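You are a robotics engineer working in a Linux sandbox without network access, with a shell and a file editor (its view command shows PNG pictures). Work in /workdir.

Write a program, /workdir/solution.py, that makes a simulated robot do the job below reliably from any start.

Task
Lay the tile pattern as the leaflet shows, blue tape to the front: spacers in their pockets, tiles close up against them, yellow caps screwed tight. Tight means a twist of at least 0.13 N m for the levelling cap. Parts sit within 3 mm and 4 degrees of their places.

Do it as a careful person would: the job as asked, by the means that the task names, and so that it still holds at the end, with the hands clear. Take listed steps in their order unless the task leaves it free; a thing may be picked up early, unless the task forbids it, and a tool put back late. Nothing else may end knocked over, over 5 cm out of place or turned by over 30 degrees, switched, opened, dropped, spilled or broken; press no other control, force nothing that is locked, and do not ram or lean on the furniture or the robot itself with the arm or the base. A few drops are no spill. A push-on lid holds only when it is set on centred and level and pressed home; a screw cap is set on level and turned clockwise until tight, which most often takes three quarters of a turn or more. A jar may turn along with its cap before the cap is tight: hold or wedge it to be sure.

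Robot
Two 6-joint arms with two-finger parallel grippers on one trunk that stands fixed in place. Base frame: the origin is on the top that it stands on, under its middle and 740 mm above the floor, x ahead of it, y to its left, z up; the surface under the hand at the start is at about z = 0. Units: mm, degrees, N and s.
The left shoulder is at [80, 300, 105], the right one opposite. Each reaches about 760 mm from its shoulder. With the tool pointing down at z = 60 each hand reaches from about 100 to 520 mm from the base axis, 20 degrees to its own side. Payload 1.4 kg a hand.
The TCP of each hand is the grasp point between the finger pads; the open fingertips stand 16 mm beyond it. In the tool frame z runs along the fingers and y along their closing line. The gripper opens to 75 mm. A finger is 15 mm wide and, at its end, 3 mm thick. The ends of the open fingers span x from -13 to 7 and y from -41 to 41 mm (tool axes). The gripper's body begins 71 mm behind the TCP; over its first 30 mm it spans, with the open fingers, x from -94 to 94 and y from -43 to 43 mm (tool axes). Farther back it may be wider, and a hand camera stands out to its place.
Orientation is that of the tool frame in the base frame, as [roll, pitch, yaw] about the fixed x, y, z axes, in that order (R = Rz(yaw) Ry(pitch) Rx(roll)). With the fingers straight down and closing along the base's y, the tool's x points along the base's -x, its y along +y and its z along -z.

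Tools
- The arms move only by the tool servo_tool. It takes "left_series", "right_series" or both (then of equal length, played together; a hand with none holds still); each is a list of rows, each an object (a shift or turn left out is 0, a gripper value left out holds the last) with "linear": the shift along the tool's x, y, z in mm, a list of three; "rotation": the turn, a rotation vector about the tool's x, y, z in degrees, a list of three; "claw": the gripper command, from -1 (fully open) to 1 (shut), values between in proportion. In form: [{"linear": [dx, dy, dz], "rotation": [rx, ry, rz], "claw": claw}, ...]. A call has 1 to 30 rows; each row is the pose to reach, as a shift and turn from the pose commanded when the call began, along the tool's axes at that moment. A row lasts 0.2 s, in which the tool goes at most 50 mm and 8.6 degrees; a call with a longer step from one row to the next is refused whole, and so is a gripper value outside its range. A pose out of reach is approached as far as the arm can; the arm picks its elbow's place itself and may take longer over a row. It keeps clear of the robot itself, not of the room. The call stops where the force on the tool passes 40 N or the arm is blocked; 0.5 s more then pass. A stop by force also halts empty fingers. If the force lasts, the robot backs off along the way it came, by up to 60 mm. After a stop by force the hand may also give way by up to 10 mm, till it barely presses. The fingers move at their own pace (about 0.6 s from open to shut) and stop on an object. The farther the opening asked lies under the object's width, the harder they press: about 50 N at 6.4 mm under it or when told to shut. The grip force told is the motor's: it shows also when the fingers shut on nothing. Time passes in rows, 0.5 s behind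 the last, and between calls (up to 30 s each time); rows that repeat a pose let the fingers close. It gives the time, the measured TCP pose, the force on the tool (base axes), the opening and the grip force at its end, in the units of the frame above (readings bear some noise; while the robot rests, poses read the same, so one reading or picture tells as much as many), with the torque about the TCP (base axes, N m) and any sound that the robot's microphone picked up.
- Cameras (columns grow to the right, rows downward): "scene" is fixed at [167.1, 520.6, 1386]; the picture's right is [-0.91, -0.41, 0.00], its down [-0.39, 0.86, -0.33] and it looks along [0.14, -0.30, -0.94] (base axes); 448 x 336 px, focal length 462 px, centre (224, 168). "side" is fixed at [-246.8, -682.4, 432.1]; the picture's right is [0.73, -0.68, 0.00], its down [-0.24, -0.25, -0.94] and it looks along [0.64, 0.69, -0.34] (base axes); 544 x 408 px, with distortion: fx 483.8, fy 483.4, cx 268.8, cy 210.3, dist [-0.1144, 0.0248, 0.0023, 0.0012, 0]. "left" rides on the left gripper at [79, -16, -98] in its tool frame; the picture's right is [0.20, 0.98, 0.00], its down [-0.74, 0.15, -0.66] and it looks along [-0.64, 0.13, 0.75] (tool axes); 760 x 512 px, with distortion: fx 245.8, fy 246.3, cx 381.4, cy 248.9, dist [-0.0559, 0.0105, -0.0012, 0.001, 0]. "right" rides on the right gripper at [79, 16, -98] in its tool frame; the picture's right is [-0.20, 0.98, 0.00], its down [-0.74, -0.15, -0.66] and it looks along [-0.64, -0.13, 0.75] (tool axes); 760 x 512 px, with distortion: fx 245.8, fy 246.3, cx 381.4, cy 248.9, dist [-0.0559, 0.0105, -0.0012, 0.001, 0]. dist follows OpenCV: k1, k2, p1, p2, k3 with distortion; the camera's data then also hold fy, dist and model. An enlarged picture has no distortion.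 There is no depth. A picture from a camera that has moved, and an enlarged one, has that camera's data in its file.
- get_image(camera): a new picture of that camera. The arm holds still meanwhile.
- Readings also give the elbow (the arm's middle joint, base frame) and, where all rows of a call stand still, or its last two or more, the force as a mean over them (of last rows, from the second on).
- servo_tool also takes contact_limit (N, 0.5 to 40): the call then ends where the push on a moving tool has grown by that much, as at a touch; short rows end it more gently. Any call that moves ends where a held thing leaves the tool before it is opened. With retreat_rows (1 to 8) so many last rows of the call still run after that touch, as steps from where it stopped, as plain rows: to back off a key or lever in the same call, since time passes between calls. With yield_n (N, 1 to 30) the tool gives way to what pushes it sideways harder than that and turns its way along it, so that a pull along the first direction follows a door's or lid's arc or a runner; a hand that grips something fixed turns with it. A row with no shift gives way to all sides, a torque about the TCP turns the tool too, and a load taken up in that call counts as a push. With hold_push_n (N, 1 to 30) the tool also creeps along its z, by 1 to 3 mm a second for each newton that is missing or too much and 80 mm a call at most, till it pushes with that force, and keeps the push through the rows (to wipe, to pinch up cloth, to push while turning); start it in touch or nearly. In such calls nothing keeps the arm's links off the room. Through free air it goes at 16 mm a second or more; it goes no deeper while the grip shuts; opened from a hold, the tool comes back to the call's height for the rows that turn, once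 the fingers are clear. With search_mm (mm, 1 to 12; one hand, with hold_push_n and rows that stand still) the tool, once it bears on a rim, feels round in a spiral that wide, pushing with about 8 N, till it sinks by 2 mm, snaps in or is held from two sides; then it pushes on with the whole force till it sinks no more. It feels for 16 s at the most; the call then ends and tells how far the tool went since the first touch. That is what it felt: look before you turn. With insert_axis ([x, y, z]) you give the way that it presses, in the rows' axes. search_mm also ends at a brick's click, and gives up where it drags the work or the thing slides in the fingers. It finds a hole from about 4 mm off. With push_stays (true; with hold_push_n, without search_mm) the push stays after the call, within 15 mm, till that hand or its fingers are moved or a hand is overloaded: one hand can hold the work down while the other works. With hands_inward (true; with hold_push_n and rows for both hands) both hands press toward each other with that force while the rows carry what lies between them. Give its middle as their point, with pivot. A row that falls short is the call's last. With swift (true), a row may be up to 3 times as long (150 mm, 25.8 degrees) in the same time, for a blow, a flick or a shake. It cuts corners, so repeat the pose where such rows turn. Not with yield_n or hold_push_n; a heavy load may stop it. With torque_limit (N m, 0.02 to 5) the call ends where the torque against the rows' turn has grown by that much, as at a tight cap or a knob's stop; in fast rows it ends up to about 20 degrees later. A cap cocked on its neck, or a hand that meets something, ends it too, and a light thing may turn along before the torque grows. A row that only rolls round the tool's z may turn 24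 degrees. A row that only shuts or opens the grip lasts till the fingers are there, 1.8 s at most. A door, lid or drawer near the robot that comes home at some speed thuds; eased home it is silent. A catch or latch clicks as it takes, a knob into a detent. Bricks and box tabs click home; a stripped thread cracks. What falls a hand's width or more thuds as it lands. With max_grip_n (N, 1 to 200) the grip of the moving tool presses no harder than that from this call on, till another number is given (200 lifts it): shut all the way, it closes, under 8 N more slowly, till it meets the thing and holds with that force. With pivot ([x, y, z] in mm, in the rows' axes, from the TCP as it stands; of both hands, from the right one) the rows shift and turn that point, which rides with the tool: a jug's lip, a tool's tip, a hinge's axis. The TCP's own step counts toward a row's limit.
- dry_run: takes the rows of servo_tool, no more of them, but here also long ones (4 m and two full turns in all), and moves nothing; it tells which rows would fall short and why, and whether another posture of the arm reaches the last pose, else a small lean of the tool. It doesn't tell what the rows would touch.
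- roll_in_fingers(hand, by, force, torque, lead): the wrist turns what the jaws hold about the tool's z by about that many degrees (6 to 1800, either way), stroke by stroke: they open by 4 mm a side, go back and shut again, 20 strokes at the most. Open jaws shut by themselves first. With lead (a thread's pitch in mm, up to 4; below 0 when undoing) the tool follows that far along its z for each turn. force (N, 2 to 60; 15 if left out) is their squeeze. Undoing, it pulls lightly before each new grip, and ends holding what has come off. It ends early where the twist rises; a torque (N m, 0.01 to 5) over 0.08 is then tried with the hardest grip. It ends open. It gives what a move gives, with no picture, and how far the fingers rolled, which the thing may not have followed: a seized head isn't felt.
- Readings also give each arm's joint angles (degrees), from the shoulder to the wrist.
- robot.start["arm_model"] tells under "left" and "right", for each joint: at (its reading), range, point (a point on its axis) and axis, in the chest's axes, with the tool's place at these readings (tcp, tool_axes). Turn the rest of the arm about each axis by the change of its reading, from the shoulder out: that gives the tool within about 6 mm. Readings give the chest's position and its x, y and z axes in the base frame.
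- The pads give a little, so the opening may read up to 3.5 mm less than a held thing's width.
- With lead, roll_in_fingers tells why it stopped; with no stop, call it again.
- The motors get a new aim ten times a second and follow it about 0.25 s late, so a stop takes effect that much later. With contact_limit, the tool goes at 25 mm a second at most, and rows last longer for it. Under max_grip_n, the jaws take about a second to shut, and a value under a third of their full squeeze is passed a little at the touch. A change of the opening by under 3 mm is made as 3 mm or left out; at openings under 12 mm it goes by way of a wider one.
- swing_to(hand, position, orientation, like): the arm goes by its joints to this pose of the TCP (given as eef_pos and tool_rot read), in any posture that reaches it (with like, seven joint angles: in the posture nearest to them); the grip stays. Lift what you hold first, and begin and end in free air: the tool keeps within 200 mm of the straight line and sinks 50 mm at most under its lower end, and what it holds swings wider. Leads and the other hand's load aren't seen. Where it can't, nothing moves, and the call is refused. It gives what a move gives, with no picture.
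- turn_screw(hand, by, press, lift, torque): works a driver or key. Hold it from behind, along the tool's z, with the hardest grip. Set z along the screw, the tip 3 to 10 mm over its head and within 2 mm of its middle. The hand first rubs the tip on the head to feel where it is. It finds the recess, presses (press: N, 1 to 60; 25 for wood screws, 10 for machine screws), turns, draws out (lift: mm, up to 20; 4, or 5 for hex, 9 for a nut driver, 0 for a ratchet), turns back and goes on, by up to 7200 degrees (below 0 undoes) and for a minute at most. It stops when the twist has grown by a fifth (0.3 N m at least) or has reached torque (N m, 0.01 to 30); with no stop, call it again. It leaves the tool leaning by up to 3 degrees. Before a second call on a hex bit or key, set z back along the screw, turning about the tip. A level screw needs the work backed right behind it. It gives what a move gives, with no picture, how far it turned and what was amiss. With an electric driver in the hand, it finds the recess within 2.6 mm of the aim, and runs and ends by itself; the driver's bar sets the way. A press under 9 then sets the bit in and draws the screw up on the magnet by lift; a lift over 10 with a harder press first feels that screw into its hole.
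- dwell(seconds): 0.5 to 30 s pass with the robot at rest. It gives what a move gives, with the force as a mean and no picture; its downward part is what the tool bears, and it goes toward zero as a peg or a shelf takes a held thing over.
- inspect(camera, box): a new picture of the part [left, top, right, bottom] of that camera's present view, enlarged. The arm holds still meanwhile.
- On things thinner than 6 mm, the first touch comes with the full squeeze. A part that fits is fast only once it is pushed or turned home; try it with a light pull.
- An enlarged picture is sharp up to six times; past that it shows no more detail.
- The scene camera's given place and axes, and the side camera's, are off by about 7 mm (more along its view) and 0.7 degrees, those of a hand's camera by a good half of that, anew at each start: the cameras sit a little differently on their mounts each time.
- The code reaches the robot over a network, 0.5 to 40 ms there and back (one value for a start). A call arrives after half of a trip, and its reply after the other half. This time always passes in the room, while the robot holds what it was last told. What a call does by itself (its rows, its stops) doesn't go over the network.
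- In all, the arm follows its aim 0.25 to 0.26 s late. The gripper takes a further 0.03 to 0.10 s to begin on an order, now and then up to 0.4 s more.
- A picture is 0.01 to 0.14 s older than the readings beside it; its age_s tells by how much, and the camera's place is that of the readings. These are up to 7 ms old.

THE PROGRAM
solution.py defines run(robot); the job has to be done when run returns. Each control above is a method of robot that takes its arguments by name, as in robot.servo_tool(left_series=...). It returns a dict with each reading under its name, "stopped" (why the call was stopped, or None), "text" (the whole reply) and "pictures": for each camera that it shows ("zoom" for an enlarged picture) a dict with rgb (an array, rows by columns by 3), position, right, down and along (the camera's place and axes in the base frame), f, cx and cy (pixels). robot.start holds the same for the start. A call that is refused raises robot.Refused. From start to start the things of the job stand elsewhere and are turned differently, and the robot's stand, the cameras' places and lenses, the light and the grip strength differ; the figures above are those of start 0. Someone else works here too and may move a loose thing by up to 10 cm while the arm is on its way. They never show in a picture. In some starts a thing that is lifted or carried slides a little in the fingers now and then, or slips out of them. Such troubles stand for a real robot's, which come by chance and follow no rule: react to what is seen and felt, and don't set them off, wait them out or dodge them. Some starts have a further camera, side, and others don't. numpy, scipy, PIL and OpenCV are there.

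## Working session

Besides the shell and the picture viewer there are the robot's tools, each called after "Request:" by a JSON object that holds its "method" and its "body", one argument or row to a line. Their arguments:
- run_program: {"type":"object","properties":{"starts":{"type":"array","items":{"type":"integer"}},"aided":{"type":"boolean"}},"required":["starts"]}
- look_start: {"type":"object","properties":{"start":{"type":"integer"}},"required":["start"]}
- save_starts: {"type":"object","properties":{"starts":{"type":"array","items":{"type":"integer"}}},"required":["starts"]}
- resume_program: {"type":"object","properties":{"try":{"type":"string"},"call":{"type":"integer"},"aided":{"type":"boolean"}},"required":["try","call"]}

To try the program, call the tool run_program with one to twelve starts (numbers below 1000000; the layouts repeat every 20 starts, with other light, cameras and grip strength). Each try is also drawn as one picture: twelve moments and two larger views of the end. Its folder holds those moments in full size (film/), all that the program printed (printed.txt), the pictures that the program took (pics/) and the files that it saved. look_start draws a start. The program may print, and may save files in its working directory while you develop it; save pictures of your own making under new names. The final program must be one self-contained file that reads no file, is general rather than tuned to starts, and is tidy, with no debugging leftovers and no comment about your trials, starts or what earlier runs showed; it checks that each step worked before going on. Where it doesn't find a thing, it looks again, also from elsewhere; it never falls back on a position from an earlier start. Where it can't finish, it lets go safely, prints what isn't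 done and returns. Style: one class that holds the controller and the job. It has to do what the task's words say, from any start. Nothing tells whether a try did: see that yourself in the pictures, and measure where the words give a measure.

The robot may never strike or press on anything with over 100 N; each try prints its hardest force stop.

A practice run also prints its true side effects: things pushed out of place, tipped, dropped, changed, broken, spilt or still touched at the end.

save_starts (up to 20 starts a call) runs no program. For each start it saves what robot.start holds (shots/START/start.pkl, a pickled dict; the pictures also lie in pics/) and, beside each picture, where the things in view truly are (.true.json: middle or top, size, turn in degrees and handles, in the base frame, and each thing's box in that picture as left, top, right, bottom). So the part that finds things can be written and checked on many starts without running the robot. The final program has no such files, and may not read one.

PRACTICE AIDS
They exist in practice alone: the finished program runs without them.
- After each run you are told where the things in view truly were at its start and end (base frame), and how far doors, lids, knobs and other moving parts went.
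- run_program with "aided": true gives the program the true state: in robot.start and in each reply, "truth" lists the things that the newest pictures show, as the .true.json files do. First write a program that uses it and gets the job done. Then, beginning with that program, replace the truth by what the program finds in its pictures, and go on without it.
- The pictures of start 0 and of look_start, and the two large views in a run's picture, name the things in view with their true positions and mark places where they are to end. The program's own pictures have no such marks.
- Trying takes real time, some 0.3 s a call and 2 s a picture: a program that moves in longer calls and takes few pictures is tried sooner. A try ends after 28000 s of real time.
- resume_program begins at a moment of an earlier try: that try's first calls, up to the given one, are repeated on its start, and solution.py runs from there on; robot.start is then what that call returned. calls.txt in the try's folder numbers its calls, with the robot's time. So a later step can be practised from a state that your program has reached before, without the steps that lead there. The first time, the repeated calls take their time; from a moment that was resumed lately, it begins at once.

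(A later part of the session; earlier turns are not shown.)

```bash
cd /workdir; cat src/c_vision.py
```

```text
# Fitting shapes to pictures

def camera_pose(picture):
    pose = np.eye(4)
    pose[:3, :3] = Rotation.from_matrix(np.c_[picture["right"], picture["down"], picture["along"]]).as_matrix()
    pose[:3, 3] = picture["position"]
    return pose


def make_view(picture, pose, solids=()):
    """A picture with the pose of its camera and the solids (in the camera's frame) that block part of it."""
    image = cv2.GaussianBlur(np.asarray(picture["rgb"], np.float32), (0, 0), 0.6)
    return Record(image=image, pose=pose, solids=list(solids), maps={}, size=np.array(image.shape[1::-1]),
                  focal=np.array([picture["f"], picture.get("fy", picture["f"])], float),
                  centre=np.array([picture["cx"], picture["cy"]], float), dist=picture.get("dist"))


def project(view, points):
    """Pixels of points that are given in the camera's frame."""
    depth = np.maximum(points[..., 2], 1e-3)
    x, y = points[..., 0] / depth, points[..., 1] / depth
    if view.dist is not None:
        k1, k2, p1, p2 = (float(k) for k in view.dist[:4])
        r2 = np.minimum(x * x + y * y, 6)
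        gain = 1 + k1 * r2 + k2 * r2 * r2
        x, y = x * gain + 2 * p1 * x * y + p2 * (r2 + 2 * x * x), y * gain + p1 * (r2 + 2 * y * y) + 2 * p2 * x * y
    return np.stack([x, y], -1) * view.focal.astype(points.dtype) + view.centre.astype(points.dtype)


def in_sight(view, points, blockers=()):
    """Which of these points the picture shows."""
    local = apply(inv(view.pose), points)
    pixels = project(view, local)
    seen = (local[:, 2] > 20) & (norm(local[:, :2], axis=1) < 2.3 * local[:, 2])
    seen &= (pixels > 3).all(1) & (pixels < view.size - 3).all(1)
    seen[seen] = ~hidden(np.zeros(3), local[seen], view.solids) & ~hidden(view.pose[:3, 3], points[seen], blockers)
    return seen


def outline(view, pieces, pose, spacing=4, blockers=()):
    """Visible points on the edges of a body made of (shape, pose in the body) pieces."""
    to_camera = inv(view.pose) @ pose
    eye = inv(to_camera)[:3, 3]
    edges, solids = [], []
    for body, place in pieces:
        own = np.r_[body.edges, flank_edges(body, apply(inv(place), eye))]
        edges.append(np.c_[apply(place, own[:, :3]), apply(place, own[:, 3:6]), own[:, 6:]])
        solids += posed(body.solids, place)
    edges = np.concatenate(edges)
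    starts, steps = edges[:, :3], edges[:, 3:6] - edges[:, :3]
    lengths = norm(project(view, apply(to_camera, starts + steps)) - project(view, apply(to_camera, starts)), axis=1)
    counts = np.clip(np.round(lengths / spacing), 1, 60).astype(int)
    index = np.repeat(np.arange(len(edges)), counts)
    along = (np.arange(len(index)) - np.repeat(np.cumsum(counts) - counts, counts) + 0.5) / counts[index]
    points = starts[index] + along[:, None] * steps[index]
    seen = in_sight(view, apply(pose, points), blockers)
    seen[seen] = ~hidden(eye, points[seen], solids)
    index = index[seen]
    weights = edges[index, 6] * np.minimum(lengths[index] / spacing, 1)
    return Record(points=points[seen], ways=steps[index] / norm(steps[index], axis=1)[:, None], weights=weights,
                  signs=edges[index, 7], index=index)


def edge_map(view, blur):
    """Strength and direction of the picture's edges, as vectors of twice their angle."""
    if not view.maps:
        smooth = cv2.GaussianBlur(view.image, (0, 0), 0.7)
        gx, gy = cv2.Sobel(smooth, -1, 1, 0) / 8, cv2.Sobel(smooth, -1, 0, 1) / 8
        xx, yy, xy = (gx * gx).sum(2), (gy * gy).sum(2), (gx * gy).sum(2)
        view.maps[0] = np.dstack([xx - yy, 2 * xy]) / (xx + yy + 40)[..., None]
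    if blur not in view.maps:
        view.maps[blur] = cv2.GaussianBlur(view.maps[0], (0, 0), blur)
    return view.maps[blur]


def agreement(view, marks, poses, blur):
    """How well an outline lies along the picture's edges at each of these poses."""
    field = edge_map(view, round(max(blur, 0.5), 1))
    points, ahead = marks.points.astype(np.float32), (marks.points + 0.5 * marks.ways).astype(np.float32)
    scores = []
    for first in range(0, len(poses), 2000):
        local = (inv(view.pose) @ poses[first:first + 2000]).astype(np.float32)
        turn, shift = local[:, :3, :3].transpose(0, 2, 1), local[:, None, :3, 3]
        pixels = project(view, points @ turn + shift)
        way = project(view, ahead @ turn + shift) - pixels
        dx, dy = way[..., 0], way[..., 1]
        found = cv2.remap(field, pixels - 0.5, None, cv2.INTER_LINEAR)
        match = ((dy * dy - dx * dx) * found[..., 0] - 2 * dx * dy * found[..., 1]) / (dx * dx + dy * dy + 1e-9)
        scores.append(match @ marks.weights / marks.weights.sum())
    return np.concatenate(scores)


def crossings(view, pixels, ways, reach, signs):
    """Offsets and strengths of the picture's edges on short lines across the outline."""
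    across = np.c_[ways[:, 1], -ways[:, 0]]
    step, ticks = np.maximum(reach / 16, 0.4), np.arange(-20, 21)
    spots = pixels[:, None, None] + (step[:, None] * ticks)[:, :, None, None] * across[:, None, None]
    spots = (spots + np.array([-1.3, 0, 1.3])[:, None] * ways[:, None, None] - 0.5).astype(np.float32)
    colours = cv2.remap(view.image, spots.reshape(len(pixels), -1, 2), None, cv2.INTER_LINEAR, borderMode=cv2.BORDER_REPLICATE)
    colours = colours.reshape(len(pixels), len(ticks), 3, 3).mean(2)
    slope = gaussian_filter1d(colours, 1.2, axis=1, order=1, mode="nearest") / np.minimum(step, 1)[:, None, None]
    steep = norm(slope, axis=2) * (signs[:, None] * slope.sum(2) >= 0)
    before, here, after = steep[:, :-2], steep[:, 1:-1], steep[:, 2:]
    peak = (here > before) & (here >= after)
    fraction = np.where(peak, 0.5 * (before - after) / np.minimum(before - 2 * here + after, -1e-6), 0)
    return (ticks[1:-1] + fraction) * step[:, None], np.where(peak, here * here / (here * here + 36), 0)


def refine(views, pieces, guess, spread, reaches, offset=np.zeros(6), blockers=(), spacing=4):
    """Moves a body from guess (known within spread) onto the edges that lie within each reach in turn."""
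    prior = np.diag(1 / np.square(np.array(spread, float)))
    for reach in reaches:
        pose, nudged = guess @ twist(offset), guess @ twist(offset + 0.01 * np.eye(6))
        columns = []
        for view in views:
            marks, to_camera = outline(view, pieces, pose, spacing, blockers), inv(view.pose)
            if len(marks.points) < 6:
                continue
            local = apply(to_camera @ pose, marks.points)
            pixels = project(view, local)
            ways = project(view, apply(to_camera @ pose, marks.points + 0.1 * marks.ways)) - pixels
            ways /= norm(ways, axis=1)[:, None] + 1e-12
            moves = np.stack([project(view, apply(to_camera @ other, marks.points)) - pixels for other in nudged], -1)
            slopes = (moves[:, 0] * ways[:, 1:] - moves[:, 1] * ways[:, :1]) / 0.01
            window = np.maximum(reach * view.focal[0] / local[:, 2], 2.0)
            columns.append((slopes, window, marks.weights, *crossings(view, pixels, ways, window, marks.signs)))
        if not columns:
            return None
        slopes, window, weights, places, strengths = (np.concatenate(column) for column in zip(*columns))
        change, rows = np.zeros(6), np.arange(len(slopes))
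        for shrink in (0.6, 0.45, 0.33, 0.25):
            width = np.maximum(window * shrink, 0.6)
            votes = strengths * np.exp(-0.5 * ((places - (slopes @ change)[:, None]) / width[:, None]) ** 2)
            best = votes.argmax(1)
            support = votes[rows, best] * weights
            trust = support / (2 * width) ** 2
            information = slopes.T @ (slopes * trust[:, None]) + prior
            change = np.linalg.solve(information, slopes.T @ (trust * places[rows, best]) - prior @ offset)
        offset = offset + change
    quality, seen = support.sum() / weights.sum(), weights.sum()
    return Record(pose=guess @ twist(offset), offset=offset, quality=quality, seen=seen, doubt=np.sqrt(np.diag(inv(information))),
                  merit=quality * seen ** 0.3 * np.exp(-0.02 * np.square(offset / spread).sum()))


def locate(views, pieces, guess, offsets, grain, spread, blockers=(), tries=4, finest=0.5):
    """The best fit that begins at one of these offsets from guess, which lie about grain apart."""
    view = views[0]
    scale = view.focal[0] / norm(guess[:3, 3] - view.pose[:3, 3])
    marks = outline(view, pieces, guess, max(6, 2 * scale), blockers)
    if len(marks.points) < 10:
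        return None
    poses = guess @ twist(offsets)
    reaches = np.geomspace(max(1.5 * grain, finest), finest, 4)
    starts, tried = [np.zeros(6)], []
    for i in np.argsort(-agreement(view, marks, poses, 0.5 * grain * scale))[:400]:
        points = apply(poses[i], marks.points)
        if len(tried) < tries and all(norm(points - other, axis=1).max() > 2.5 * grain for other in tried):
            tried.append(points)
            starts.append(offsets[i])
    fits = [fit for fit in (refine(views, pieces, guess, spread, reaches, start, blockers) for start in starts) if fit]
    return max(fits, key=lambda fit: fit.merit, default=None)


def alone(kind):
    return [(SHAPES[kind], np.eye(4))]


def colours_at(view, points, layers=None):
    """The picture's colours at these points, or the values of three other layers of its size."""
    pixels = project(view, apply(inv(view.pose), points)).astype(np.float32).reshape(-1, points.shape[-2], 2) - 0.5
    return cv2.remap(view.image if layers is None else layers, pixels, None, cv2.INTER_LINEAR).reshape(points.shape)


def board_by_its_tape(view, level):
    """Fits the board to each blue strip that lies at about this height."""
    xs, ys = np.arange(50, 750, 2.0), np.arange(-500, 500, 2.0)
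    plan = colours_at(view, grid(xs, ys, [level]).reshape(len(xs), len(ys), 3))
    blueness = (plan[..., 2] - plan[..., 0]) / (plan.sum(2) + 60)
    count, labels, stats, _ = cv2.connectedComponentsWithStats((blueness > 0.12).astype(np.uint8))
    strips = sorted(range(1, count), key=lambda i: abs(np.log(4 * stats[i, cv2.CC_STAT_AREA] / 1200)))
    best = None
    for strip in strips[:4]:
        rows, columns = np.nonzero(labels == strip)
        points = np.c_[xs[rows], ys[columns]]
        middle = points.mean(0)
        along = bearing(np.linalg.svd(points - middle, full_matrices=False)[2][0])
        for yaw in (along, along + 180):
            guess = frame(*middle, level, yaw) @ frame(y=107)
            offsets = grid(span(30, 5), span(15, 5), [0], [0], [0], span(9, 1.5))
            fit = locate([view], alone("board"), guess, offsets, 5, [30, 30, 5, 0.5, 0.5, 10], tries=2, finest=3)
            if fit and (best is None or fit.merit > best.merit):
                best = fit
    return best


def polish(views, pieces, fit, guess, spread, blockers=()):
    """Tries the neighbouring fits too, since edges that run close together are easily taken for one another."""
    offset, merit = fit.offset, 0
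    for change in np.r_[np.zeros((1, 6)), np.eye(6)[:5], -np.eye(6)[:5]] * np.minimum(1.5, 1.5 * np.array(spread)):
        other = refine(views, pieces, guess, spread, (0.9, 0.6, 0.4), offset + change, blockers, 8)
        if other and other.merit > 1.08 * merit:
            offset, merit = other.offset, other.merit
    return refine(views, pieces, guess, spread, (0.5, 0.4), offset, blockers) or fit


def standing_out(view, poses, gap):
    """How much tiles at these poses differ from their ground, on the side where they differ least."""
    rims = []
    for grow in (-gap, gap):
        long_sides, short_sides = grid([-1, 1], np.linspace(-38, 38, 6)), grid([-1, 1], np.linspace(-14, 14, 6))
        rims.append(np.c_[np.r_[long_sides[:, ::-1] * [1, 25 + grow], short_sides * [50 + grow, 1]], np.full(24, 8)])
    points = np.concatenate(rims) @ poses[:, :3, :3].transpose(0, 2, 1) + poses[:, None, :3, 3]
    seen = in_sight(view, points.reshape(-1, 3)).reshape(-1, 2, 4, 6).all(1)
    inner, outer = colours_at(view, points).reshape(-1, 2, 4, 6, 3).swapaxes(0, 1)
    contrast = np.where(seen, norm(inner - outer, axis=3) / (norm(inner + outer, axis=3) + 60), np.inf)
    return np.where(seen.sum(2) > 2, np.sort(contrast)[..., 2], 0).min(1)


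def unevenness(view, pose):
    """How much the colour changes along a tile's face."""
    face = apply(pose, grid(span(42, 3), span(18, 6), [9]))
    seen, colours = in_sight(view, face).reshape(-1, 7), colours_at(view, face).reshape(-1, 7, 3)
    steps = norm(colours[2:] - colours[:-2], axis=2) / (norm(colours[2:] + colours[:-2], axis=2) + 60)
    return np.percentile(np.r_[steps[seen[2:] & seen[:-2]], 0], 90)


def glaze_hues(view, pose):
    """How much redder than green a tile looks at its greenest and at its reddest."""
    face = apply(pose, grid(span(42, 7), span(18, 6), [9]))
    face = face[in_sight(view, face)]
    colours = colours_at(view, face) if len(face) > 20 else np.zeros((1, 3))
    return np.percentile((colours[:, 0] - colours[:, 1]) / (colours.sum(1) + 30), [15, 85])


def tile_likeness(view, pose):
    """What speaks for a tile at this pose, or against it, apart from its edges."""
    greenest, reddest = glaze_hues(view, pose)
    may_glare = greenest < -0.08 or reddest > 0.14
    return 1.5 * min(standing_out(view, pose[None], 4)[0], 0.12) - (1 if may_glare else 2) * unevenness(view, pose) - 0.075


def peaks(points, scores, apart, count):
    """The indices of the best points that lie apart from each other."""
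    chosen, scores = [], scores.copy()
    while len(chosen) < count and len(scores) and scores.max() > 0:
        chosen.append(scores.argmax())
        scores[norm(points - points[chosen[-1]], axis=1) < apart] = 0
    return chosen


def likely_places(view, level):
    """Kinds and rough poses of what may be parts that stand at about this height."""
    xs = span(270, 3)
    points = grid(xs, xs, [level + 12]) + [*view.pose[:2, 3], 0]
    seen = in_sight(view, points) & (norm(points - view.pose[:3, 3], axis=1) < 340)
    if seen.sum() < 100:
        return []
    plan = points.reshape(len(xs), len(xs), 3)
    red, green, blue = colours_at(view, plan).transpose(2, 0, 1)
    yellow = cv2.blur(((green - 2.2 * blue > 0.08 * red) & (green > 0.55 * red)).astype(np.float32), (11, 11)) - 0.3
    edges = edge_map(view, 0.5)
    layers = cv2.GaussianBlur(np.dstack([edges, norm(edges, axis=2)]), (0, 0), 1.5)
    dense = cv2.blur(colours_at(view, plan, layers), (8, 8))
    colouring = np.ptp([red, green, blue], axis=0) / (np.max([red, green, blue], axis=0) + 20)
    grey_corners = (dense[..., 2] - norm(dense[..., :2], axis=2)) * cv2.blur(np.clip(1.2 - 3 * colouring, 0.05, 1), (8, 8))
    places = [("cap", frame(*points[i, :2], level)) for i in peaks(points, yellow.ravel() * seen, 30, 8)]
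    places += [("spacer", frame(*points[i, :2], level)) for i in peaks(points, grey_corners.ravel() * seen, 25, 8)]

    face = np.array(loop(rectangle(49.5, 24.5, 8)))
    steps, shares = face[:, 3:6] - face[:, :3], (np.arange(8)[:, None, None] + 0.5) / 8
    marks = Record(points=(face[:, :3] + shares * steps).reshape(-1, 3), weights=np.ones(32),
                   ways=np.tile(steps / norm(steps, axis=1)[:, None], (8, 1)))
    middles = points[seen & (np.indices(red.shape) % 2 == 0).all(0).ravel()] - [0, 0, 12 - RACK_HEIGHT]
    poses = twist(np.c_[np.repeat(middles, 24, 0), np.tile(grid([0], [0], np.arange(0, 180, 7.5)), (len(middles), 1))])
    scores = agreement(view, marks, poses, 3.5)
    best = np.argsort(-scores)[:3000]
    scores = scores[best] + 0.8 * np.minimum(standing_out(view, poses[best], 8), 0.12)
    return places + [("tile", pose) for pose in poses[best[peaks(poses[best, :2, 3], scores - 0.1, 25, 12)]]]


def parts_in(view, level):
    """What a picture shows of parts, the clearest first; the doubtful ones are marked."""
    found = []
    for kind, guess in likely_places(view, level):
        turns = {"tile": span(6, 3), "spacer": span(44, 8), "cap": [0]}[kind]
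        offsets = grid(span(12, 2), span(12, 2), span(8, 8), [0], [0], turns)
        fit = locate([view], alone(kind), guess, offsets, 2, [12, 12, 8, 1.5, 1.5, 0.01 if kind == "cap" else 45], tries=2, finest=1)
        if not fit or fit.seen < 15:
            continue
        likeness = fit.quality + (tile_likeness(view, fit.pose) if kind == "tile" else 0)
        if likeness > (0.38 if kind == "tile" else 0.45):
            sure = likeness > 0.5 and in_sight(view, apply(fit.pose, SHAPES[kind].cloud)).mean() > 0.8
            found.append(Record(kind=kind, pose=fit.pose, sure=sure, clarity=likeness * fit.seen ** 0.3,
                                hues=glaze_hues(view, fit.pose), slot=None, in_hand=None))
    return sorted(found, key=lambda part: (not part.sure, -part.clarity))


def sort_of(part):
    if part.kind != "tile":
        return part.kind
    return "green" if part.hues[0] < -0.07 else "red" if part.hues[1] > 0.11 else "cream"


def add_hues(part, hues):
    """Glare only ever hides a glaze's colour, so the strongest hues of all looks count."""
    part.hues = np.array([min(part.hues[0], hues[0]), max(part.hues[1], hues[1])])


def same_spot(first, second):
    return first.kind == second.kind and norm(first.pose[:2, 3] - second.pose[:2, 3]) < (46 if first.kind == "tile" else 20)
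```

```bash
cd /workdir; cat src/d_kin.py src/e_motion.py
```

```text
# Kinematics. An arm's model holds its joints' offsets, gains and sag, and the offsets of its foot and its hand.

def make_arm(start, hand):
    given, chest = start["arm_model"][hand], np.array(start["chest position"], float)
    axes = np.array(given["axis"], float)[JOINTS]
    tool = np.eye(4)
    tool[:3, :3] = Rotation.from_matrix(np.array(given["tool_axes"]).T).as_matrix()
    tool[:3, 3] = given["tcp"] + chest
    arm = Record(name=hand, axes=axes / norm(axes, axis=1)[:, None], points=np.array(given["point"])[JOINTS] + chest,
                 zero=np.array(given["at"])[JOINTS], limits=np.array(given["range"])[JOINTS], tool=tool,
                 model=np.zeros(len(MODEL_SPREAD)), sightings=[], held=None, taken_at=None, sag=np.zeros(6), drive=np.zeros(6),
                 play=np.zeros(6), fingers_found=False, command=tool_reading(start, hand))
    arm.foot = arm.points[0]
    arm.motors = arm.goal = motor_angles(arm, start)
    arm.camera = inv(arm.command) @ camera_pose(start["pictures"][hand])
    arm.lens = make_view(start["pictures"][hand], np.eye(4))
    return arm


def tool_reading(reply, hand):
    pose = np.eye(4)
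    pose[:3, :3] = Rotation.from_euler("xyz", reply[hand + "_tool_rot"], degrees=True).as_matrix()
    pose[:3, 3] = reply[hand + "_eef_pos"]
    return pose


def motor_angles(arm, reply):
    """The joint angles, made finer by the reading of the tool's pose."""
    angles = np.array(reply[arm.name + "_joint angles"], float)[JOINTS]
    finer = solve(arm, tool_reading(reply, arm.name)[None], angles, chain)[0][0]
    return np.clip(finer, angles - 0.05, angles + 0.05)


def chain(arm, angles):
    """Tool poses as the motors tell them for rows of joint angles, and their Jacobians."""
    count = len(angles)
    turns = Rotation.from_rotvec(((angles - arm.zero)[..., None] * arm.axes).reshape(-1, 3), degrees=True)
    steps = np.tile(np.eye(4), (count, 6, 1, 1))
    steps[..., :3, :3] = turns.as_matrix().reshape(count, 6, 3, 3)
    steps[..., :3, 3] = arm.points - np.einsum("njab,jb->nja", steps[..., :3, :3], arm.points)
    for joint in range(1, 6):
        steps[:, joint] = steps[:, joint - 1] @ steps[:, joint]
    poses = steps[:, 5] @ arm.tool
    axes = np.einsum("njab,jb->nja", steps[..., :3, :3], arm.axes)
    points = np.einsum("njab,jb->nja", steps[..., :3, :3], arm.points) + steps[..., :3, 3]
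    speeds = np.radians(np.cross(axes, poses[:, None, :3, 3] - points))
    return poses, np.concatenate([speeds, axes], 2).transpose(0, 2, 1)


def true_chain(arm, angles, model=None):
    """The same for the hand as it truly stands."""
    model = arm.model if model is None else model
    bent = angles + model[:6] + model[6:12] * np.radians(angles - MID_POSTURE)
    bent[:, 1:4] += model[12:15] * chain(arm, angles)[1][:, 2, 1:4] / 5
    poses, jacobians = chain(arm, bent)
    foot = frame(*arm.foot)
    return foot @ twist(model[15:21]) @ inv(foot) @ poses @ twist(model[21:27]), jacobians


def solve(arm, targets, near=None, forward=true_chain):
    """Joint angles for these tool poses, and how many degrees they keep from the joints' limits."""
    if near is None:
        toward = bearing(targets[:, :3, 3] - 44 * targets[:, :3, 0] - 150 * targets[:, :3, 2] - arm.foot)
        heading = bearing(targets[:, :3, 1]) - 90
        near = np.tile(MID_POSTURE, (len(targets), 1)).astype(float)
        near[:, 0] = toward * arm.axes[0, 2]
        near[:, 5] = wrap(heading - toward) * np.sign(arm.axes[5, 2])
    angles = np.array(np.broadcast_to(near, (len(targets), 6)))
    for _ in range(12):
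        poses, jacobians = forward(arm, angles)
        turn = Rotation.from_matrix(targets[:, :3, :3] @ poses[:, :3, :3].transpose(0, 2, 1)).as_rotvec(degrees=True)
        error = np.c_[targets[:, :3, 3] - poses[:, :3, 3], turn]
        if np.abs(error).max() < 0.01:
            break
        back = jacobians.transpose(0, 2, 1)
        step = np.linalg.solve(back @ jacobians + 1e-3 * np.eye(6), back @ error[..., None])[..., 0]
        angles += step * np.minimum(1, 25 / (np.abs(step).max(1, keepdims=True) + 1e-9))
    room = np.minimum(angles - arm.limits[:, 0], arm.limits[:, 1] - angles).min(1)
    return angles, np.where(np.abs(error).max(1) < 0.2, room, -90)


def solve_leaning(arm, targets, near=None):
    """As solve, but a pose too far for the elbow is drawn in, and one too high for the wrist leans out about the tips."""
    targets = targets.copy()
    for _ in range(16):
        angles, room = solve(arm, targets, near)
        inward = arm.foot[:2] - targets[:, :2, 3]
        far = ((angles[:, 2] < 16) | (room == -90)) & (norm(inward, axis=1) > 380)
        if far.any():
            targets[far, :2, 3] += 0.012 * inward[far]
            continue
        excess = angles[:, 3] - (arm.limits[3, 1] - 1.5)
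        if excess.max() < 0.3:
            break
        toward = np.radians(angles[:, 0] * arm.axes[0, 2])
        axes = np.c_[np.sin(toward), -np.cos(toward), 0 * toward] * np.clip(0.55 * excess, 0, 15)[:, None]
        tips = targets[:, :3, 3] + FINGERTIP * targets[:, :3, 2]
        targets[:, :3, :3] = Rotation.from_rotvec(axes, degrees=True).as_matrix() @ targets[:, :3, :3]
        targets[:, :3, 3] = tips - FINGERTIP * targets[:, :3, 2]
        near = angles
    return angles, room


def clearance(arm, angles):
    """How far the gripper and its camera keep from the arm's own shoulder."""
    tools = chain(arm, angles)[0]
    cameras = (tools @ arm.camera)[:, :3, 3]
    for_camera = norm(cameras[:, :2] - arm.foot[:2], axis=1) - np.clip(163 - 0.6 * cameras[:, 2], 40, 95)
    for_gripper = norm(tools[:, :2, 3] - arm.foot[:2], axis=1) - np.minimum(142, 92 + 0.75 * np.abs(angles[:, 5]))
    return np.minimum(for_camera, for_gripper)


def strain(arm, hands):
    """How near these poses are to the arm's limits: 0 well within them, infinite beyond."""
    angles, room = solve(arm, hands)
    spare, bend = clearance(arm, angles), angles[:, 2] - 25
    cost = 2 * np.maximum(8 - room, 0) + np.maximum(15 - spare, 0) + np.maximum(15 - bend, 0)
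    return np.where((room > 1.5) & (spare > 0) & (bend > 0), cost, np.inf)


def is_calibrated(arm):
    return arm.fingers_found and len(arm.sightings) >= 4


def calibrate(arms, board):
    """Fits the arms' models and the level board's pose to the board as the hands saw it; gives that pose."""
    arms = [arm for arm in arms if arm.sightings]
    count = len(MODEL_SPREAD)

    def misfits(values):
        back, parts = inv(frame(*values[:4])), []
        for arm, model in zip(arms, values[4:].reshape(-1, count)):
            hands = true_chain(arm, np.array([s.angles for s in arm.sightings]), model)[0]
            errors = untwist(back @ hands @ arm.camera @ np.array([s.board for s in arm.sightings]))
            errors = errors / np.array([s.doubt for s in arm.sightings])
            parts.append(errors / (1 + np.square(errors).sum(1, keepdims=True) / 30) ** 0.25)
        anchor = (values[:4] - begin[:4]) / [30, 30, 30, 5]
        return np.r_[np.concatenate(parts).ravel(), (values[4:].reshape(-1, count) / MODEL_SPREAD).ravel(), anchor]

    begin = np.r_[board[:3, 3], yaw_of(board), np.concatenate([arm.model for arm in arms])]
    values = least_squares(misfits, begin, x_scale="jac", max_nfev=25).x
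    for arm, model in zip(arms, values[4:].reshape(-1, count)):
        arm.model = model
    return frame(*values[:4])


def leaflet_steps():
    """The leaflet's steps as lists of slots. A slot's part is set down at its place from the height of rise, and ends at home."""
    def slot(kind, sort, home, rise, outward=0, upward=0):
        return Record(kind=kind, sort=sort, home=home, place=frame(0, outward, upward) @ home, rise=rise, part=None, done=False)

    steps = [[slot("spacer", "spacer", frame(u, v, -POCKET_DEPTH), 7) for u, v in POCKETS]]
    for row, colours in PATTERN.items():
        v = ROW_AT[row]
        steps.append([slot("tile", colour, frame(u, v), 13 if v else 39, 5 * np.sign(v)) for u, colour in zip(COLUMN_AT, colours)])
    return steps + [[slot("cap", "cap", frame(u, v, HEIGHT["tile"]), 21, upward=CAP_SEAT) for u, v in POCKETS]]


class TileSetter:
    """Drives the two arms and does the job. A step that fails its check raises RuntimeError and is tried again."""

    def __init__(self, robot):
        self.robot = robot
        self.reply = robot.start
        self.arms = {hand: make_arm(robot.start, hand) for hand in HANDS}
        self.active = None
        self.level = 2 * BOARD_THICKNESS
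        self.board = None
        self.parts = []
        self.hints = []
        self.stock_known = False
        self.failed_routes = []
        self.steps = leaflet_steps()

    # Moving

    def hand(self, arm):
        """Where the hand truly is."""
        return true_chain(arm, (arm.motors - arm.play)[None])[0][0]

    def opening(self, arm):
        return self.reply[arm.name + "_gripper_width"]

    def take_reading(self, arm, reply):
        self.reply = reply
        arm.motors = motor_angles(arm, reply)

    def resume(self, arm):
        """After a stop, the servo holds the pose that it has reached."""
        arm.command, arm.goal = tool_reading(self.reply, arm.name), arm.motors - arm.play

    def send(self, arm, commands, opening=None, **options):
        """Has the servo follow these commanded poses."""
        poses, last, pace = [], arm.command, 3 if options.get("swift") else 1
        for command in commands:
            step = untwist(inv(last) @ command)
            poses += list(between(last, command, int(max(norm(step[:3]) / 46, norm(step[3:]) / 8) / pace) + 1))
            last = command
        for first in range(0, len(poses), 30):
            batch = np.array(poses[first:first + 30])
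            rows = [{"linear": step[:3].tolist(), "rotation": step[3:].tolist()} for step in untwist(inv(arm.command) @ batch)]
            if opening is not None:
                rows[0]["claw"] = float(np.clip(1 - 2 * opening / FULL_OPENING, -1, 1))
            self.take_reading(arm, self.robot.servo_tool(**{arm.name + "_series": rows}, **options))
            arm.command = batch[-1]
            short = "out of reach" in self.reply["text"] and norm(untwist(inv(arm.command) @ tool_reading(self.reply, arm.name))) > 6
            if self.reply["stopped"] or short:
                self.resume(arm)
                raise RuntimeError(self.reply["stopped"] or "the arm fell short")

    def follow(self, arm, path, **options):
        """Takes the joints through these angles, commanding ahead of them by their sag, friction and backlash."""
        commands = []
        for angles in path:
            moves = np.abs(angles - arm.goal) > 0.03
            arm.drive = np.where(moves, np.sign(angles - arm.goal), arm.drive)
            arm.goal = np.where(moves, angles, arm.goal)
            commands.append(arm.goal + arm.sag + arm.drive * (FRICTION + BACKLASH))
        arm.play = arm.drive * BACKLASH
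        self.send(arm, chain(arm, np.clip(commands, arm.limits[:, 0] + 0.1, arm.limits[:, 1] - 0.1))[0], **options)

    def trim(self, arm, gain=1.0):
        """Learns from where the joints came to rest in free air."""
        lag = arm.goal + arm.play - arm.motors
        if np.abs(lag).max() < 2.5:
            arm.sag = np.clip(arm.sag + gain * lag, -2, 2)
        else:
            arm.command = chain(arm, (arm.motors + arm.sag + arm.drive * FRICTION)[None])[0][0]
            arm.goal = arm.motors - arm.play

    def joints_for(self, arm, poses, near=None, slack=1):
        angles, room = solve_leaning(arm, np.array(poses), near)
        if room.min() < -slack:
            raise RuntimeError("a pose is out of reach")
        return np.clip(angles, arm.limits[:, 0] + 0.4, arm.limits[:, 1] - 0.4)

    def move(self, arm, *targets, step=10, **options):
        """Straight moves from pose to pose."""
        poses = [true_chain(arm, arm.goal[None])[0][0]]
        for target in targets:
            change = untwist(inv(poses[-1]) @ target)
            poses += list(between(poses[-1], target, int(max(norm(change[:3]) / step, norm(change[3:]) / 6)) + 1))
        self.follow(arm, self.joints_for(arm, poses[1:], arm.goal, 4), **options)

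    def miss(self, arm, target):
        """The fingertips' shift and turn from where they would be at the target."""
        return untwist(frame(z=-FINGERTIP) @ inv(target) @ self.hand(arm) @ frame(z=FINGERTIP))

    def aim(self, arm, target, within, **options):
        """Comes down on the target till the fingertips are that near; the joints take the same way each time."""
        if strain(arm, target[None])[0] == np.inf and solve(arm, target[None], arm.goal)[1][0] < 0.3:
            raise RuntimeError("a pose is out of reach")
        height = max(self.hand(arm)[2, 3] - target[2, 3], 6)
        for _ in range(4):
            path = self.joints_for(arm, [frame(z=z) @ target for z in np.r_[np.arange(height, 7, -12), 6, 6, 6, 3, 0]], arm.goal, 12)
            path[:-3] += SWERVE
            self.follow(arm, path, **options)
            miss = self.miss(arm, target)
            if norm(miss[:3]) < within and norm(miss[3:]) < 0.7 * within:
                return
            if norm(miss[:3]) > 12:
                raise RuntimeError("the hand is held up")
            self.trim(arm, 0.5)
            height = 6

    def travel(self, arm, target, **options):
        """Up, across above everything, and down to the target."""
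        if self.active not in (None, arm):
            self.park(self.active)
        self.active = arm
        here = self.hand(arm)
        hanging = max(FINGERTIP, norm(arm.held.in_hand[:3, 3])) + 8 if arm.held else FINGERTIP
        level = self.level + HEIGHT["spacer"] + 14 + hanging
        tops = np.array([frame(z=max(level - pose[2, 3], 0)) @ pose for pose in (here, target)])
        rise = self.joints_for(arm, between(here, tops[0], int((tops[0, 2, 3] - here[2, 3]) / 14) + 1), arm.motors, 20)
        fall = self.joints_for(arm, [tops[1], *between(tops[1], target, int((tops[1, 2, 3] - target[2, 3]) / 14) + 1)], None, 12)
        change = fall[0] - rise[-1]
        count = int(max(norm(tops[1, :3, 3] - tops[0, :3, 3]) / 34, np.abs(change).max() / 7)) + 2
        share = np.linspace(0, 1, count + 1)[1:-1]
        share -= 0.07 * np.sin(2 * np.pi * share)
        swing = rise[-1] + share[:, None] * change
        poses = true_chain(arm, swing)[0]
        outward = poses[:, :2, 3] - arm.foot[:2]
        radii = norm(outward, axis=1)
        bulge = (1 - np.cos(np.radians(change[0] / 2))) * 4 * share * (1 - share) * radii
        poses[:, :2, 3] += np.maximum(-bulge, 10 - clearance(arm, swing))[:, None] * outward / radii[:, None]
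        poses[:, 2, 3] = tops[0, 2, 3] + share * (tops[1, 2, 3] - tops[0, 2, 3])
        across, room = solve_leaning(arm, poses, swing)
        self.follow(arm, np.r_[rise, np.where(room[:, None] > -1, across, swing), fall], **options)
        self.trim(arm, 0.4)

    def park(self, arm):
        """Takes the arm out of the other one's way."""
        self.active = arm
        self.travel(arm, frame(*arm.foot[:2], 150, 25 * SIDE[arm.name]) @ frame(x=250) @ DOWN)
        self.active = None

    def set_fingers(self, arm, opening, **options):
        self.send(arm, [arm.command], opening, **options)
```

```bash
cd /workdir; cat src/f_look.py src/g_plan.py
```

```text
    # Looking

    def look(self, arm, points=None):
        """A picture from the hand: the whole of it, or the part that shows these points, enlarged."""
        camera = self.hand(arm) @ arm.camera
        if points is None:
            picture = self.robot.get_image(camera=arm.name)["pictures"][arm.name]
        else:
            pixels, size = project(arm.lens, apply(inv(camera), points)), arm.lens.size
            extent = size * np.clip((np.ptp(pixels, axis=0) / size).max(), 1 / 5, 0.9)
            corner = np.clip((pixels.min(0) + pixels.max(0) - extent) / 2, 0, size - extent)
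            box = np.r_[corner, corner + extent].round().tolist()
            picture = self.robot.inspect(camera=arm.name, box=box)["pictures"]["zoom"]
        return make_view(picture, camera, posed(gripper_solids(self.opening(arm)), inv(arm.camera)))

    def look_closely(self, arm, kind, *poses, margin=8):
        cloud = SHAPES[kind].cloud
        box = grid(*zip(cloud.min(0) - [margin, margin, 0], cloud.max(0) + [margin, margin, 0]))
        return self.look(arm, np.concatenate([apply(pose, box) for pose in poses]))

    def outlook(self, arm, spot, turn=0):
        """A pose from which the camera sees this spot clear of the fingers, or None."""
        point, choices = np.r_[spot, self.level], grid(span(100, 20), np.arange(0, 26, 5))
        toward = bearing(point - arm.foot)
        poses = twist(np.outer(toward + choices[:, 0], np.eye(6)[5])) @ twist(np.outer(-choices[:, 1], np.eye(6)[4])) @ DOWN
        poses[:, :3, 3] = point - poses[:, :3, :3] @ (arm.camera[:3, 3] + 230 * np.array([-0.33, 0, 0.944]))
        cost = strain(arm, poses) + choices[:, 1] + 0.12 * np.abs(choices[:, 0] - turn)
        cost[poses[:, 2, 3] < self.level + 70] = np.inf
        return poses[cost.argmin()] if cost.min() < np.inf else None

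    # Calibrating

    def find_board(self):
        """Finds the board in the scene camera's picture, or else with the hands' cameras."""
        def views():
            picture = self.robot.get_image(camera="scene")["pictures"]["scene"]
            yield make_view(picture, camera_pose(picture))
            for spot, arm in itertools.product(grid([300, 400], [0, 120, -120]), self.arms.values()):
                pose = self.outlook(arm, spot)
                if pose is not None:
                    self.travel(arm, pose)
                    yield self.look(arm)

        for view in views():
            fit = board_by_its_tape(view, self.level)
            if fit and fit.quality > 0.35:
                self.board = levelled(fit.pose)
                return
        raise RuntimeError("the board is not to be seen")

    def find_fingers(self, arm):
        """Learns how the camera sits on the hand from a picture of the open fingers."""
        hand = self.hand(arm)
        view = self.look(arm, apply(hand, grid([-12, 16], [-52, 52], [0, 24])))
        view.solids = []
        offsets = grid(span(12, 1.2), span(11, 1.2), span(14, 1.2), [0], [0], [0])
        fingers = [(finger_shape(self.opening(arm)), np.eye(4))]
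        fit = locate([view], fingers, hand, offsets, 1.2, [8, 8, 8, 0.03, 0.03, 0.03], finest=0.4)
        if fit and fit.quality > 0.42:
            arm.camera, arm.fingers_found = inv(twist(fit.offset)) @ arm.camera, True

    def calibrate_arm(self, arm):
        """Looks at the board from various postures and fits the arm's model to what it saw."""
        for number, (turn, lean, roll, height, back) in enumerate(POSTURES):
            toward = bearing(self.board[:3, 3] - arm.foot)
            above = frame(*self.board[:3, 3] + [0, 0, height], toward)
            poses = np.array([above @ frame(x=-nearer, yaw=-turn * SIDE[arm.name]) @ twist([-back, 0, 0, roll, -lean - more, 0]) @ DOWN
                              for more in (0, 8, 16) for nearer in range(0, 220, 10)])
            usable = strain(arm, poses) < np.inf
            if not usable.any():
                continue
            self.travel(arm, poses[usable.argmax()], opening=FULL_OPENING)
            if number > 1 and not arm.fingers_found:
                self.find_fingers(arm)
            view = self.look(arm)
            if len(arm.sightings) < 3:
                offsets = grid(span(60, 7), span(60, 7), span(12, 12), span(4, 4), span(4, 4), span(9, 3))
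                fit = locate([view], alone("board"), self.board, offsets, 7, [40, 40, 20, 5, 5, 6], tries=6, finest=1.5)
            else:
                offsets = grid(span(18, 4), span(18, 4), span(8, 8), span(2, 2), span(2, 2), span(3, 1.5))
                fit = locate([view], alone("board"), self.board, offsets, 4, [15, 15, 10, 2, 2, 3], finest=1.5)
            if fit and fit.quality > 0.4:
                doubt = np.hypot(fit.doubt, [0.4, 0.4, 0.4, 0.08, 0.08, 0.08])
                arm.sightings.append(Record(angles=arm.motors - arm.play, board=inv(view.pose) @ fit.pose, doubt=doubt))
                self.board = calibrate(self.arms.values(), self.board)
                self.level = self.board[2, 3]
        if not is_calibrated(arm):
            raise RuntimeError(f"the {arm.name} arm can't be calibrated")

    # Finding the parts

    def survey(self, arm, spot, turn=0):
        """Notes the parts that can be seen about this spot."""
        pose = self.outlook(arm, spot, turn)
        if pose is None:
            return
        self.travel(arm, pose, opening=FULL_OPENING)
        noted = []
        for found in parts_in(self.look(arm), self.level - BOARD_THICKNESS):
            known = next((part for part in self.parts if same_spot(part, found)), None)
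            if known is None and not found.sure:
                self.hints.append(found)
            elif known is None:
                self.parts.append(found)
                noted.append(found)
            elif found.sure and not known.slot and not any(known is part for part in noted):
                add_hues(known, found.hues)
                if found.clarity > 0.9 * known.clarity:
                    known.pose, known.clarity = found.pose, found.clarity
                noted.append(known)

    def missing(self):
        sorts = [sort_of(part) for part in self.parts]
        return [sort for sort, count in STOCK.items() if sorts.count(sort) < count]

    def forget(self, *parts):
        """These parts are not where they were; the search for them begins there."""
        for part in parts:
            self.parts = [other for other in self.parts if other is not part]
            part.clarity = 100
            self.hints.append(part)
        self.stock_known = False

    def search(self, turn):
        """Looks from one side till no part is missing: where there are hints of one, then everywhere."""
        kinds = {sort if sort in GRIP else "tile" for sort in self.missing()}
        hints = [hint for hint in self.hints if hint.kind in kinds and not any(same_spot(hint, part) for part in self.parts)]
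        spots = np.array([hint.pose[:2, 3] for hint in hints]).reshape(-1, 2)
        first = list(spots[peaks(spots, np.array([hint.clarity for hint in hints]), 60, 4)])
        pale = [part.pose[:2, 3] for part in self.parts if sort_of(part) == "cream" and "tile" in kinds]
        first += pale * (len(pale) > STOCK["cream"])
        kin = [part.pose[:2, 3] for part in self.parts if part.kind in kinds and not self.on_board(part)]
        middle = first[0] if first else np.mean(kin, 0) if kin else self.board[:2, 3]
        for spot in first + sorted(grid([240, 370, 500], self.board[1, 3] + span(420, 140)), key=lambda spot: norm(spot - middle)):
            if self.missing():
                self.survey(self.arms["left" if spot[1] > 0 else "right"], spot, turn)

    def take_stock(self, step):
        """Searches once for whatever is missing, and again from other sides for what this step needs."""
        for turn in (0, 70, -70):
            needed = {slot.sort for slot in step if not slot.part} - {sort_of(part) for part in self.parts if not part.slot}
            if needed or not self.stock_known:
                self.search(turn)
                self.stock_known = True
        if not self.missing():
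            self.hints = []

    # Seeing things close by

    def on_board(self, part):
        return part.in_hand is None and (np.abs(inv(self.board) @ part.pose[:, 3])[:2] < [168, 115]).all()

    def blockers(self, *ignored):
        """The solids of all parts but these."""
        others = [part for part in self.parts if not any(part is one for one in ignored)]
        return [planes for part in others for planes in posed(SHAPES[part.kind].solids, part.pose)]

    def sight_board(self, views, ignored=None):
        """Finds the board anew, with what lies on it, as seen from where the hand is now."""
        riders = [part for part in self.parts if self.on_board(part)]
        shown = [part for part in riders if part is not ignored]
        pieces = alone("board") + [(SHAPES[part.kind], inv(self.board) @ part.pose) for part in shown]
        best = Record(quality=0.25, pose=None)
        for reach, grain in ((6, 2), (24, 3), (110, 6)):
            if best.quality < (0.5 if reach < 100 else 0.38):
                offsets = grid(span(reach, grain), span(reach, grain), span(3, 3), [0], [0], span(reach / 5, grain / 2))
                spread = [reach, reach, 4, 1, 1, reach / 4]
                fit = locate(views, pieces, self.board, offsets, grain, spread, self.blockers(*shown), tries=2, finest=0.7)
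                best = fit if fit and fit.quality > best.quality + 0.04 else best
        if best.pose is None:
            raise RuntimeError("the board is not where it was")
        for part in riders:
            part.pose = best.pose @ inv(self.board) @ part.pose
        self.board = best.pose

    def sight_part(self, views, part, reach, tilt=1.0, level=None):
        """Finds a part that lies within reach of where it is thought to be, or flat at this level over the board."""
        kind, grain = part.kind, max(1.5, reach / 7)
        guess, lift = (part.pose, 4) if level is None else (self.board @ levelled(inv(self.board) @ part.pose, level), 0.3)
        turn = {"tile": 0.7 * reach, "spacer": 1.5 * reach, "cap": 0.01}[kind]
        tilts = span(2 * tilt, 5)
        offsets = grid(span(reach, grain), span(reach, grain), span(lift * reach / 8, 2 * grain), tilts, tilts, span(turn, 2 * grain))
        spread = np.array([reach, reach, lift, tilt, tilt, turn])
        blockers = self.blockers(part) + posed(SHAPES["board"].solids, self.board) * (level is not None)
        fit = locate(views, alone(kind), guess, offsets, grain, spread, blockers, tries=3)
        if not fit or fit.quality < (0.4 if norm(fit.offset[:2]) < 8 else 0.55):
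            return False
        part.pose = polish(views, alone(kind), fit, guess, spread, blockers).pose
        return True

    def sight_held(self, arm, views):
        """Finds how the held part sits in the fingers."""
        part, hand = arm.held, self.hand(arm)
        pinch = frame(z=GRIP[part.kind].tips + 4, yaw=bearing(inv(part.in_hand)[:3, 1]) - 90)
        spin = {"tile": 1, "spacer": 10, "cap": 0.01}[part.kind]
        pieces, guess, spread = [(SHAPES[part.kind], inv(pinch))], hand @ part.in_hand @ pinch, np.array([5, 2, 5, 1.5, 8, spin])
        offsets = grid(span(9, 1.5), span(3, 1.5), np.arange(-9, 4, 1.5), [0], span(15, 3.75), span(spin, 5))
        blockers = self.blockers(part) + posed(SHAPES["board"].solids, self.board)
        fit = locate(views, pieces, guess, offsets, 1.5, spread, blockers)
        if not fit or fit.quality < 0.3:
            raise RuntimeError(f"the {part.kind} is not seen in the fingers")
        part.pose = polish(views, pieces, fit, guess, spread, blockers).pose @ inv(pinch)
        part.in_hand = inv(hand) @ part.pose
        self.confirm_colour(views[0], part)

    def confirm_colour(self, view, part):
        sort = sort_of(part)
        add_hues(part, glaze_hues(view, part.pose))
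        if sort_of(part) != sort:
            raise RuntimeError("the tile has another colour")

    # Planning

    def efforts(self, arm, part, pose, rise, opening, *ignored):
        """What each grip on a part at this pose costs the arm, by heading and lean; infinite where it can't be had."""
        grips = grips_on(part.kind)
        hands = pose @ grips.reshape(-1, 4, 4)
        if norm(pose[:2, 3] - arm.foot[:2]) > 640:
            return np.full(grips.shape[:2], np.inf)
        cost = np.maximum(strain(arm, hands), strain(arm, frame(z=rise + 6) @ hands))
        others = [other for other in self.parts if not any(other is one for one in (part, *ignored))]
        rails = SHAPES["board"].cloud[SHAPES["board"].cloud[:, 2] > 5]
        points = np.concatenate([apply(self.board, rails)] + [apply(other.pose, SHAPES[other.kind].cloud) for other in others])
        points = points[norm(points[:, :2] - pose[:2, 3], axis=1) < 140]
        cost += np.where(in_the_way(hands, opening, points, 1), np.inf, 10.0 * in_the_way(hands, opening, points, 7))
        return cost.reshape(grips.shape[:2]) + 0.5 * LEANS

    def route(self, part, start, place, rise):
        """The cheapest way for one arm to carry a part from a pose to a place on the board."""
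        grip, best = GRIP[part.kind], Record(cost=np.inf)
        for opening, arm in itertools.product((grip.wide, grip.loose), self.arms.values()):
            taking = self.efforts(arm, part, start, 0, opening) + 2 * (arm is not self.active) + 30 * (opening < grip.wide)
            for tried in self.failed_routes:
                if tried.arm is arm and tried.kind == part.kind:
                    taking += 4
                    taking[tried.heading] += 8
            if taking.min() >= best.cost:
                continue
            setting = self.efforts(arm, part, self.board @ place, rise, grip.loose, *self.spacers_under(part, place))
            costs = np.array([taking + np.roll(setting, -turn * len(setting) // grip.alike, 0) for turn in range(grip.alike)])
            turn, heading, lean = np.unravel_index(costs.argmin(), costs.shape)
            if costs.min() < best.cost:
                best = Record(cost=costs.min(), arm=arm, kind=part.kind, heading=heading, grip=grips_on(part.kind)[heading, lean],
                              opening=opening, rise=rise, place=place @ frame(yaw=turn * 360 / grip.alike))
        return best

    def spacers_under(self, part, place):
        middle = (self.board @ place)[:2, 3]
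        return [other for other in self.parts if part.kind == "cap" and other.kind == "spacer" and norm(other.pose[:2, 3] - middle) < 5]

    def resting_places(self, part):
        """Free places on the board, or for a cap on a tile, where a part may wait; those between the arms come first."""
        others = [other for other in self.parts if other is not part and self.on_board(other)]
        if part.kind == "cap":
            places = [levelled(inv(self.board) @ other.pose, HEIGHT["tile"]) for other in others if other.kind == "tile" and other.slot]
            others = [other for other in others if other.kind != "tile"]
        elif part.kind == "spacer":
            places = [frame(u, v) for u, v in grid(span(110, 55), span(80, 80)) if abs(u) != 55 or v]
        else:
            places = [frame(u, v, 0, yaw) for u, v, yaw in grid(span(90, 45), [-80, 80], span(20, 20))]
            places += [frame(u, v, 0, yaw) for u, v, yaw in grid([-108, 108], [-55, 0, 55], [60, 90, 120])]
        points = np.concatenate([np.full((1, 3), 1000.0)] + [apply(inv(self.board) @ other.pose, SHAPES[other.kind].cloud) for other in others])
        size = SHAPES[part.kind].cloud.max(0)[:2]
        places = [place for place in places if (np.abs(apply(inv(place), points))[:, :2] > size + 6).any(1).all()
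                  and (np.abs(apply(place, rectangle(*size, 0)))[:, :2] < [152, 125]).all()]
        return sorted(places, key=lambda place: max(norm((self.board @ place)[:2, 3] - arm.foot[:2]) for arm in self.arms.values()))

    def relay(self, part, slot):
        """The first half of the cheapest way to a slot by a resting place."""
        best, total, count = None, np.inf, 0
        for place in self.resting_places(part):
            first = self.route(part, part.pose, place, 13)
            cost = first.cost + (self.route(part, self.board @ place, slot.place, slot.rise).cost if first.cost < np.inf else 0)
            if cost < total:
                best, total = first, cost
            count += cost < np.inf
            if count == 8:
                break
        return best

    def next_move(self, step):
        """Shares the loose parts out among the open slots; gives a part, its slot in this step and the way to go."""
        slots = [slot for slots in self.steps for slot in slots if slot.part is None and slot.kind == step[0].kind]
        parts = [part for part in self.parts if part.kind == step[0].kind and not part.slot]
        routes = [[self.route(part, part.pose, slot.place, slot.rise) if sort_of(part) == slot.sort else None for part in parts]
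                  for slot in slots]
        costs = np.array([[min(route.cost, 100) if route else 1e4 for route in row] for row in routes]).reshape(len(slots), len(parts))
        costs -= 200 * np.outer([any(slot is one for one in step) for slot in slots], [self.on_board(part) for part in parts])
        shares = set(zip(*linear_sum_assignment(costs)))
        moves = [((i, j) not in shares, route.cost < np.inf, not self.on_board(parts[j]), slots[i].place[0, 3] == 0, route.cost, i, j)
                 for i, row in enumerate(routes) for j, route in enumerate(row) if route and any(slots[i] is slot for slot in step)]
        for *_, cost, i, j in sorted(moves):
            route = routes[i][j] if cost < np.inf else self.relay(parts[j], slots[i])
            if route:
                return parts[j], slots[i] if cost < np.inf else None, route
        self.forget(*parts)
        raise RuntimeError(f"no {step[0].kind} can be brought to its place")

    def stroke_for(self, slot):
        """The arm that turns a slot's cap best, its grip at the start of a stroke and how far the stroke goes."""
        best = Record(cost=np.inf)
        for arm in self.arms.values():
            costs = self.efforts(arm, slot.part, self.board @ slot.home, 30, GRIP["cap"].loose, *self.spacers_under(slot.part, slot.home))
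            for count in range(4, 15):
                worst = np.max([np.roll(costs, back, 0) for back in range(count)], 0) - 6 * count + 8 * (arm is not self.active)
                if worst.min() < best.cost:
                    grip = grips_on("cap")[np.unravel_index(worst.argmin(), worst.shape)]
                    best = Record(cost=worst.min(), arm=arm, grip=frame(z=2) @ grip, sweep=15 * (count - 1))
        if best.cost == np.inf:
            raise RuntimeError("the cap can't be turned")
        return best
```

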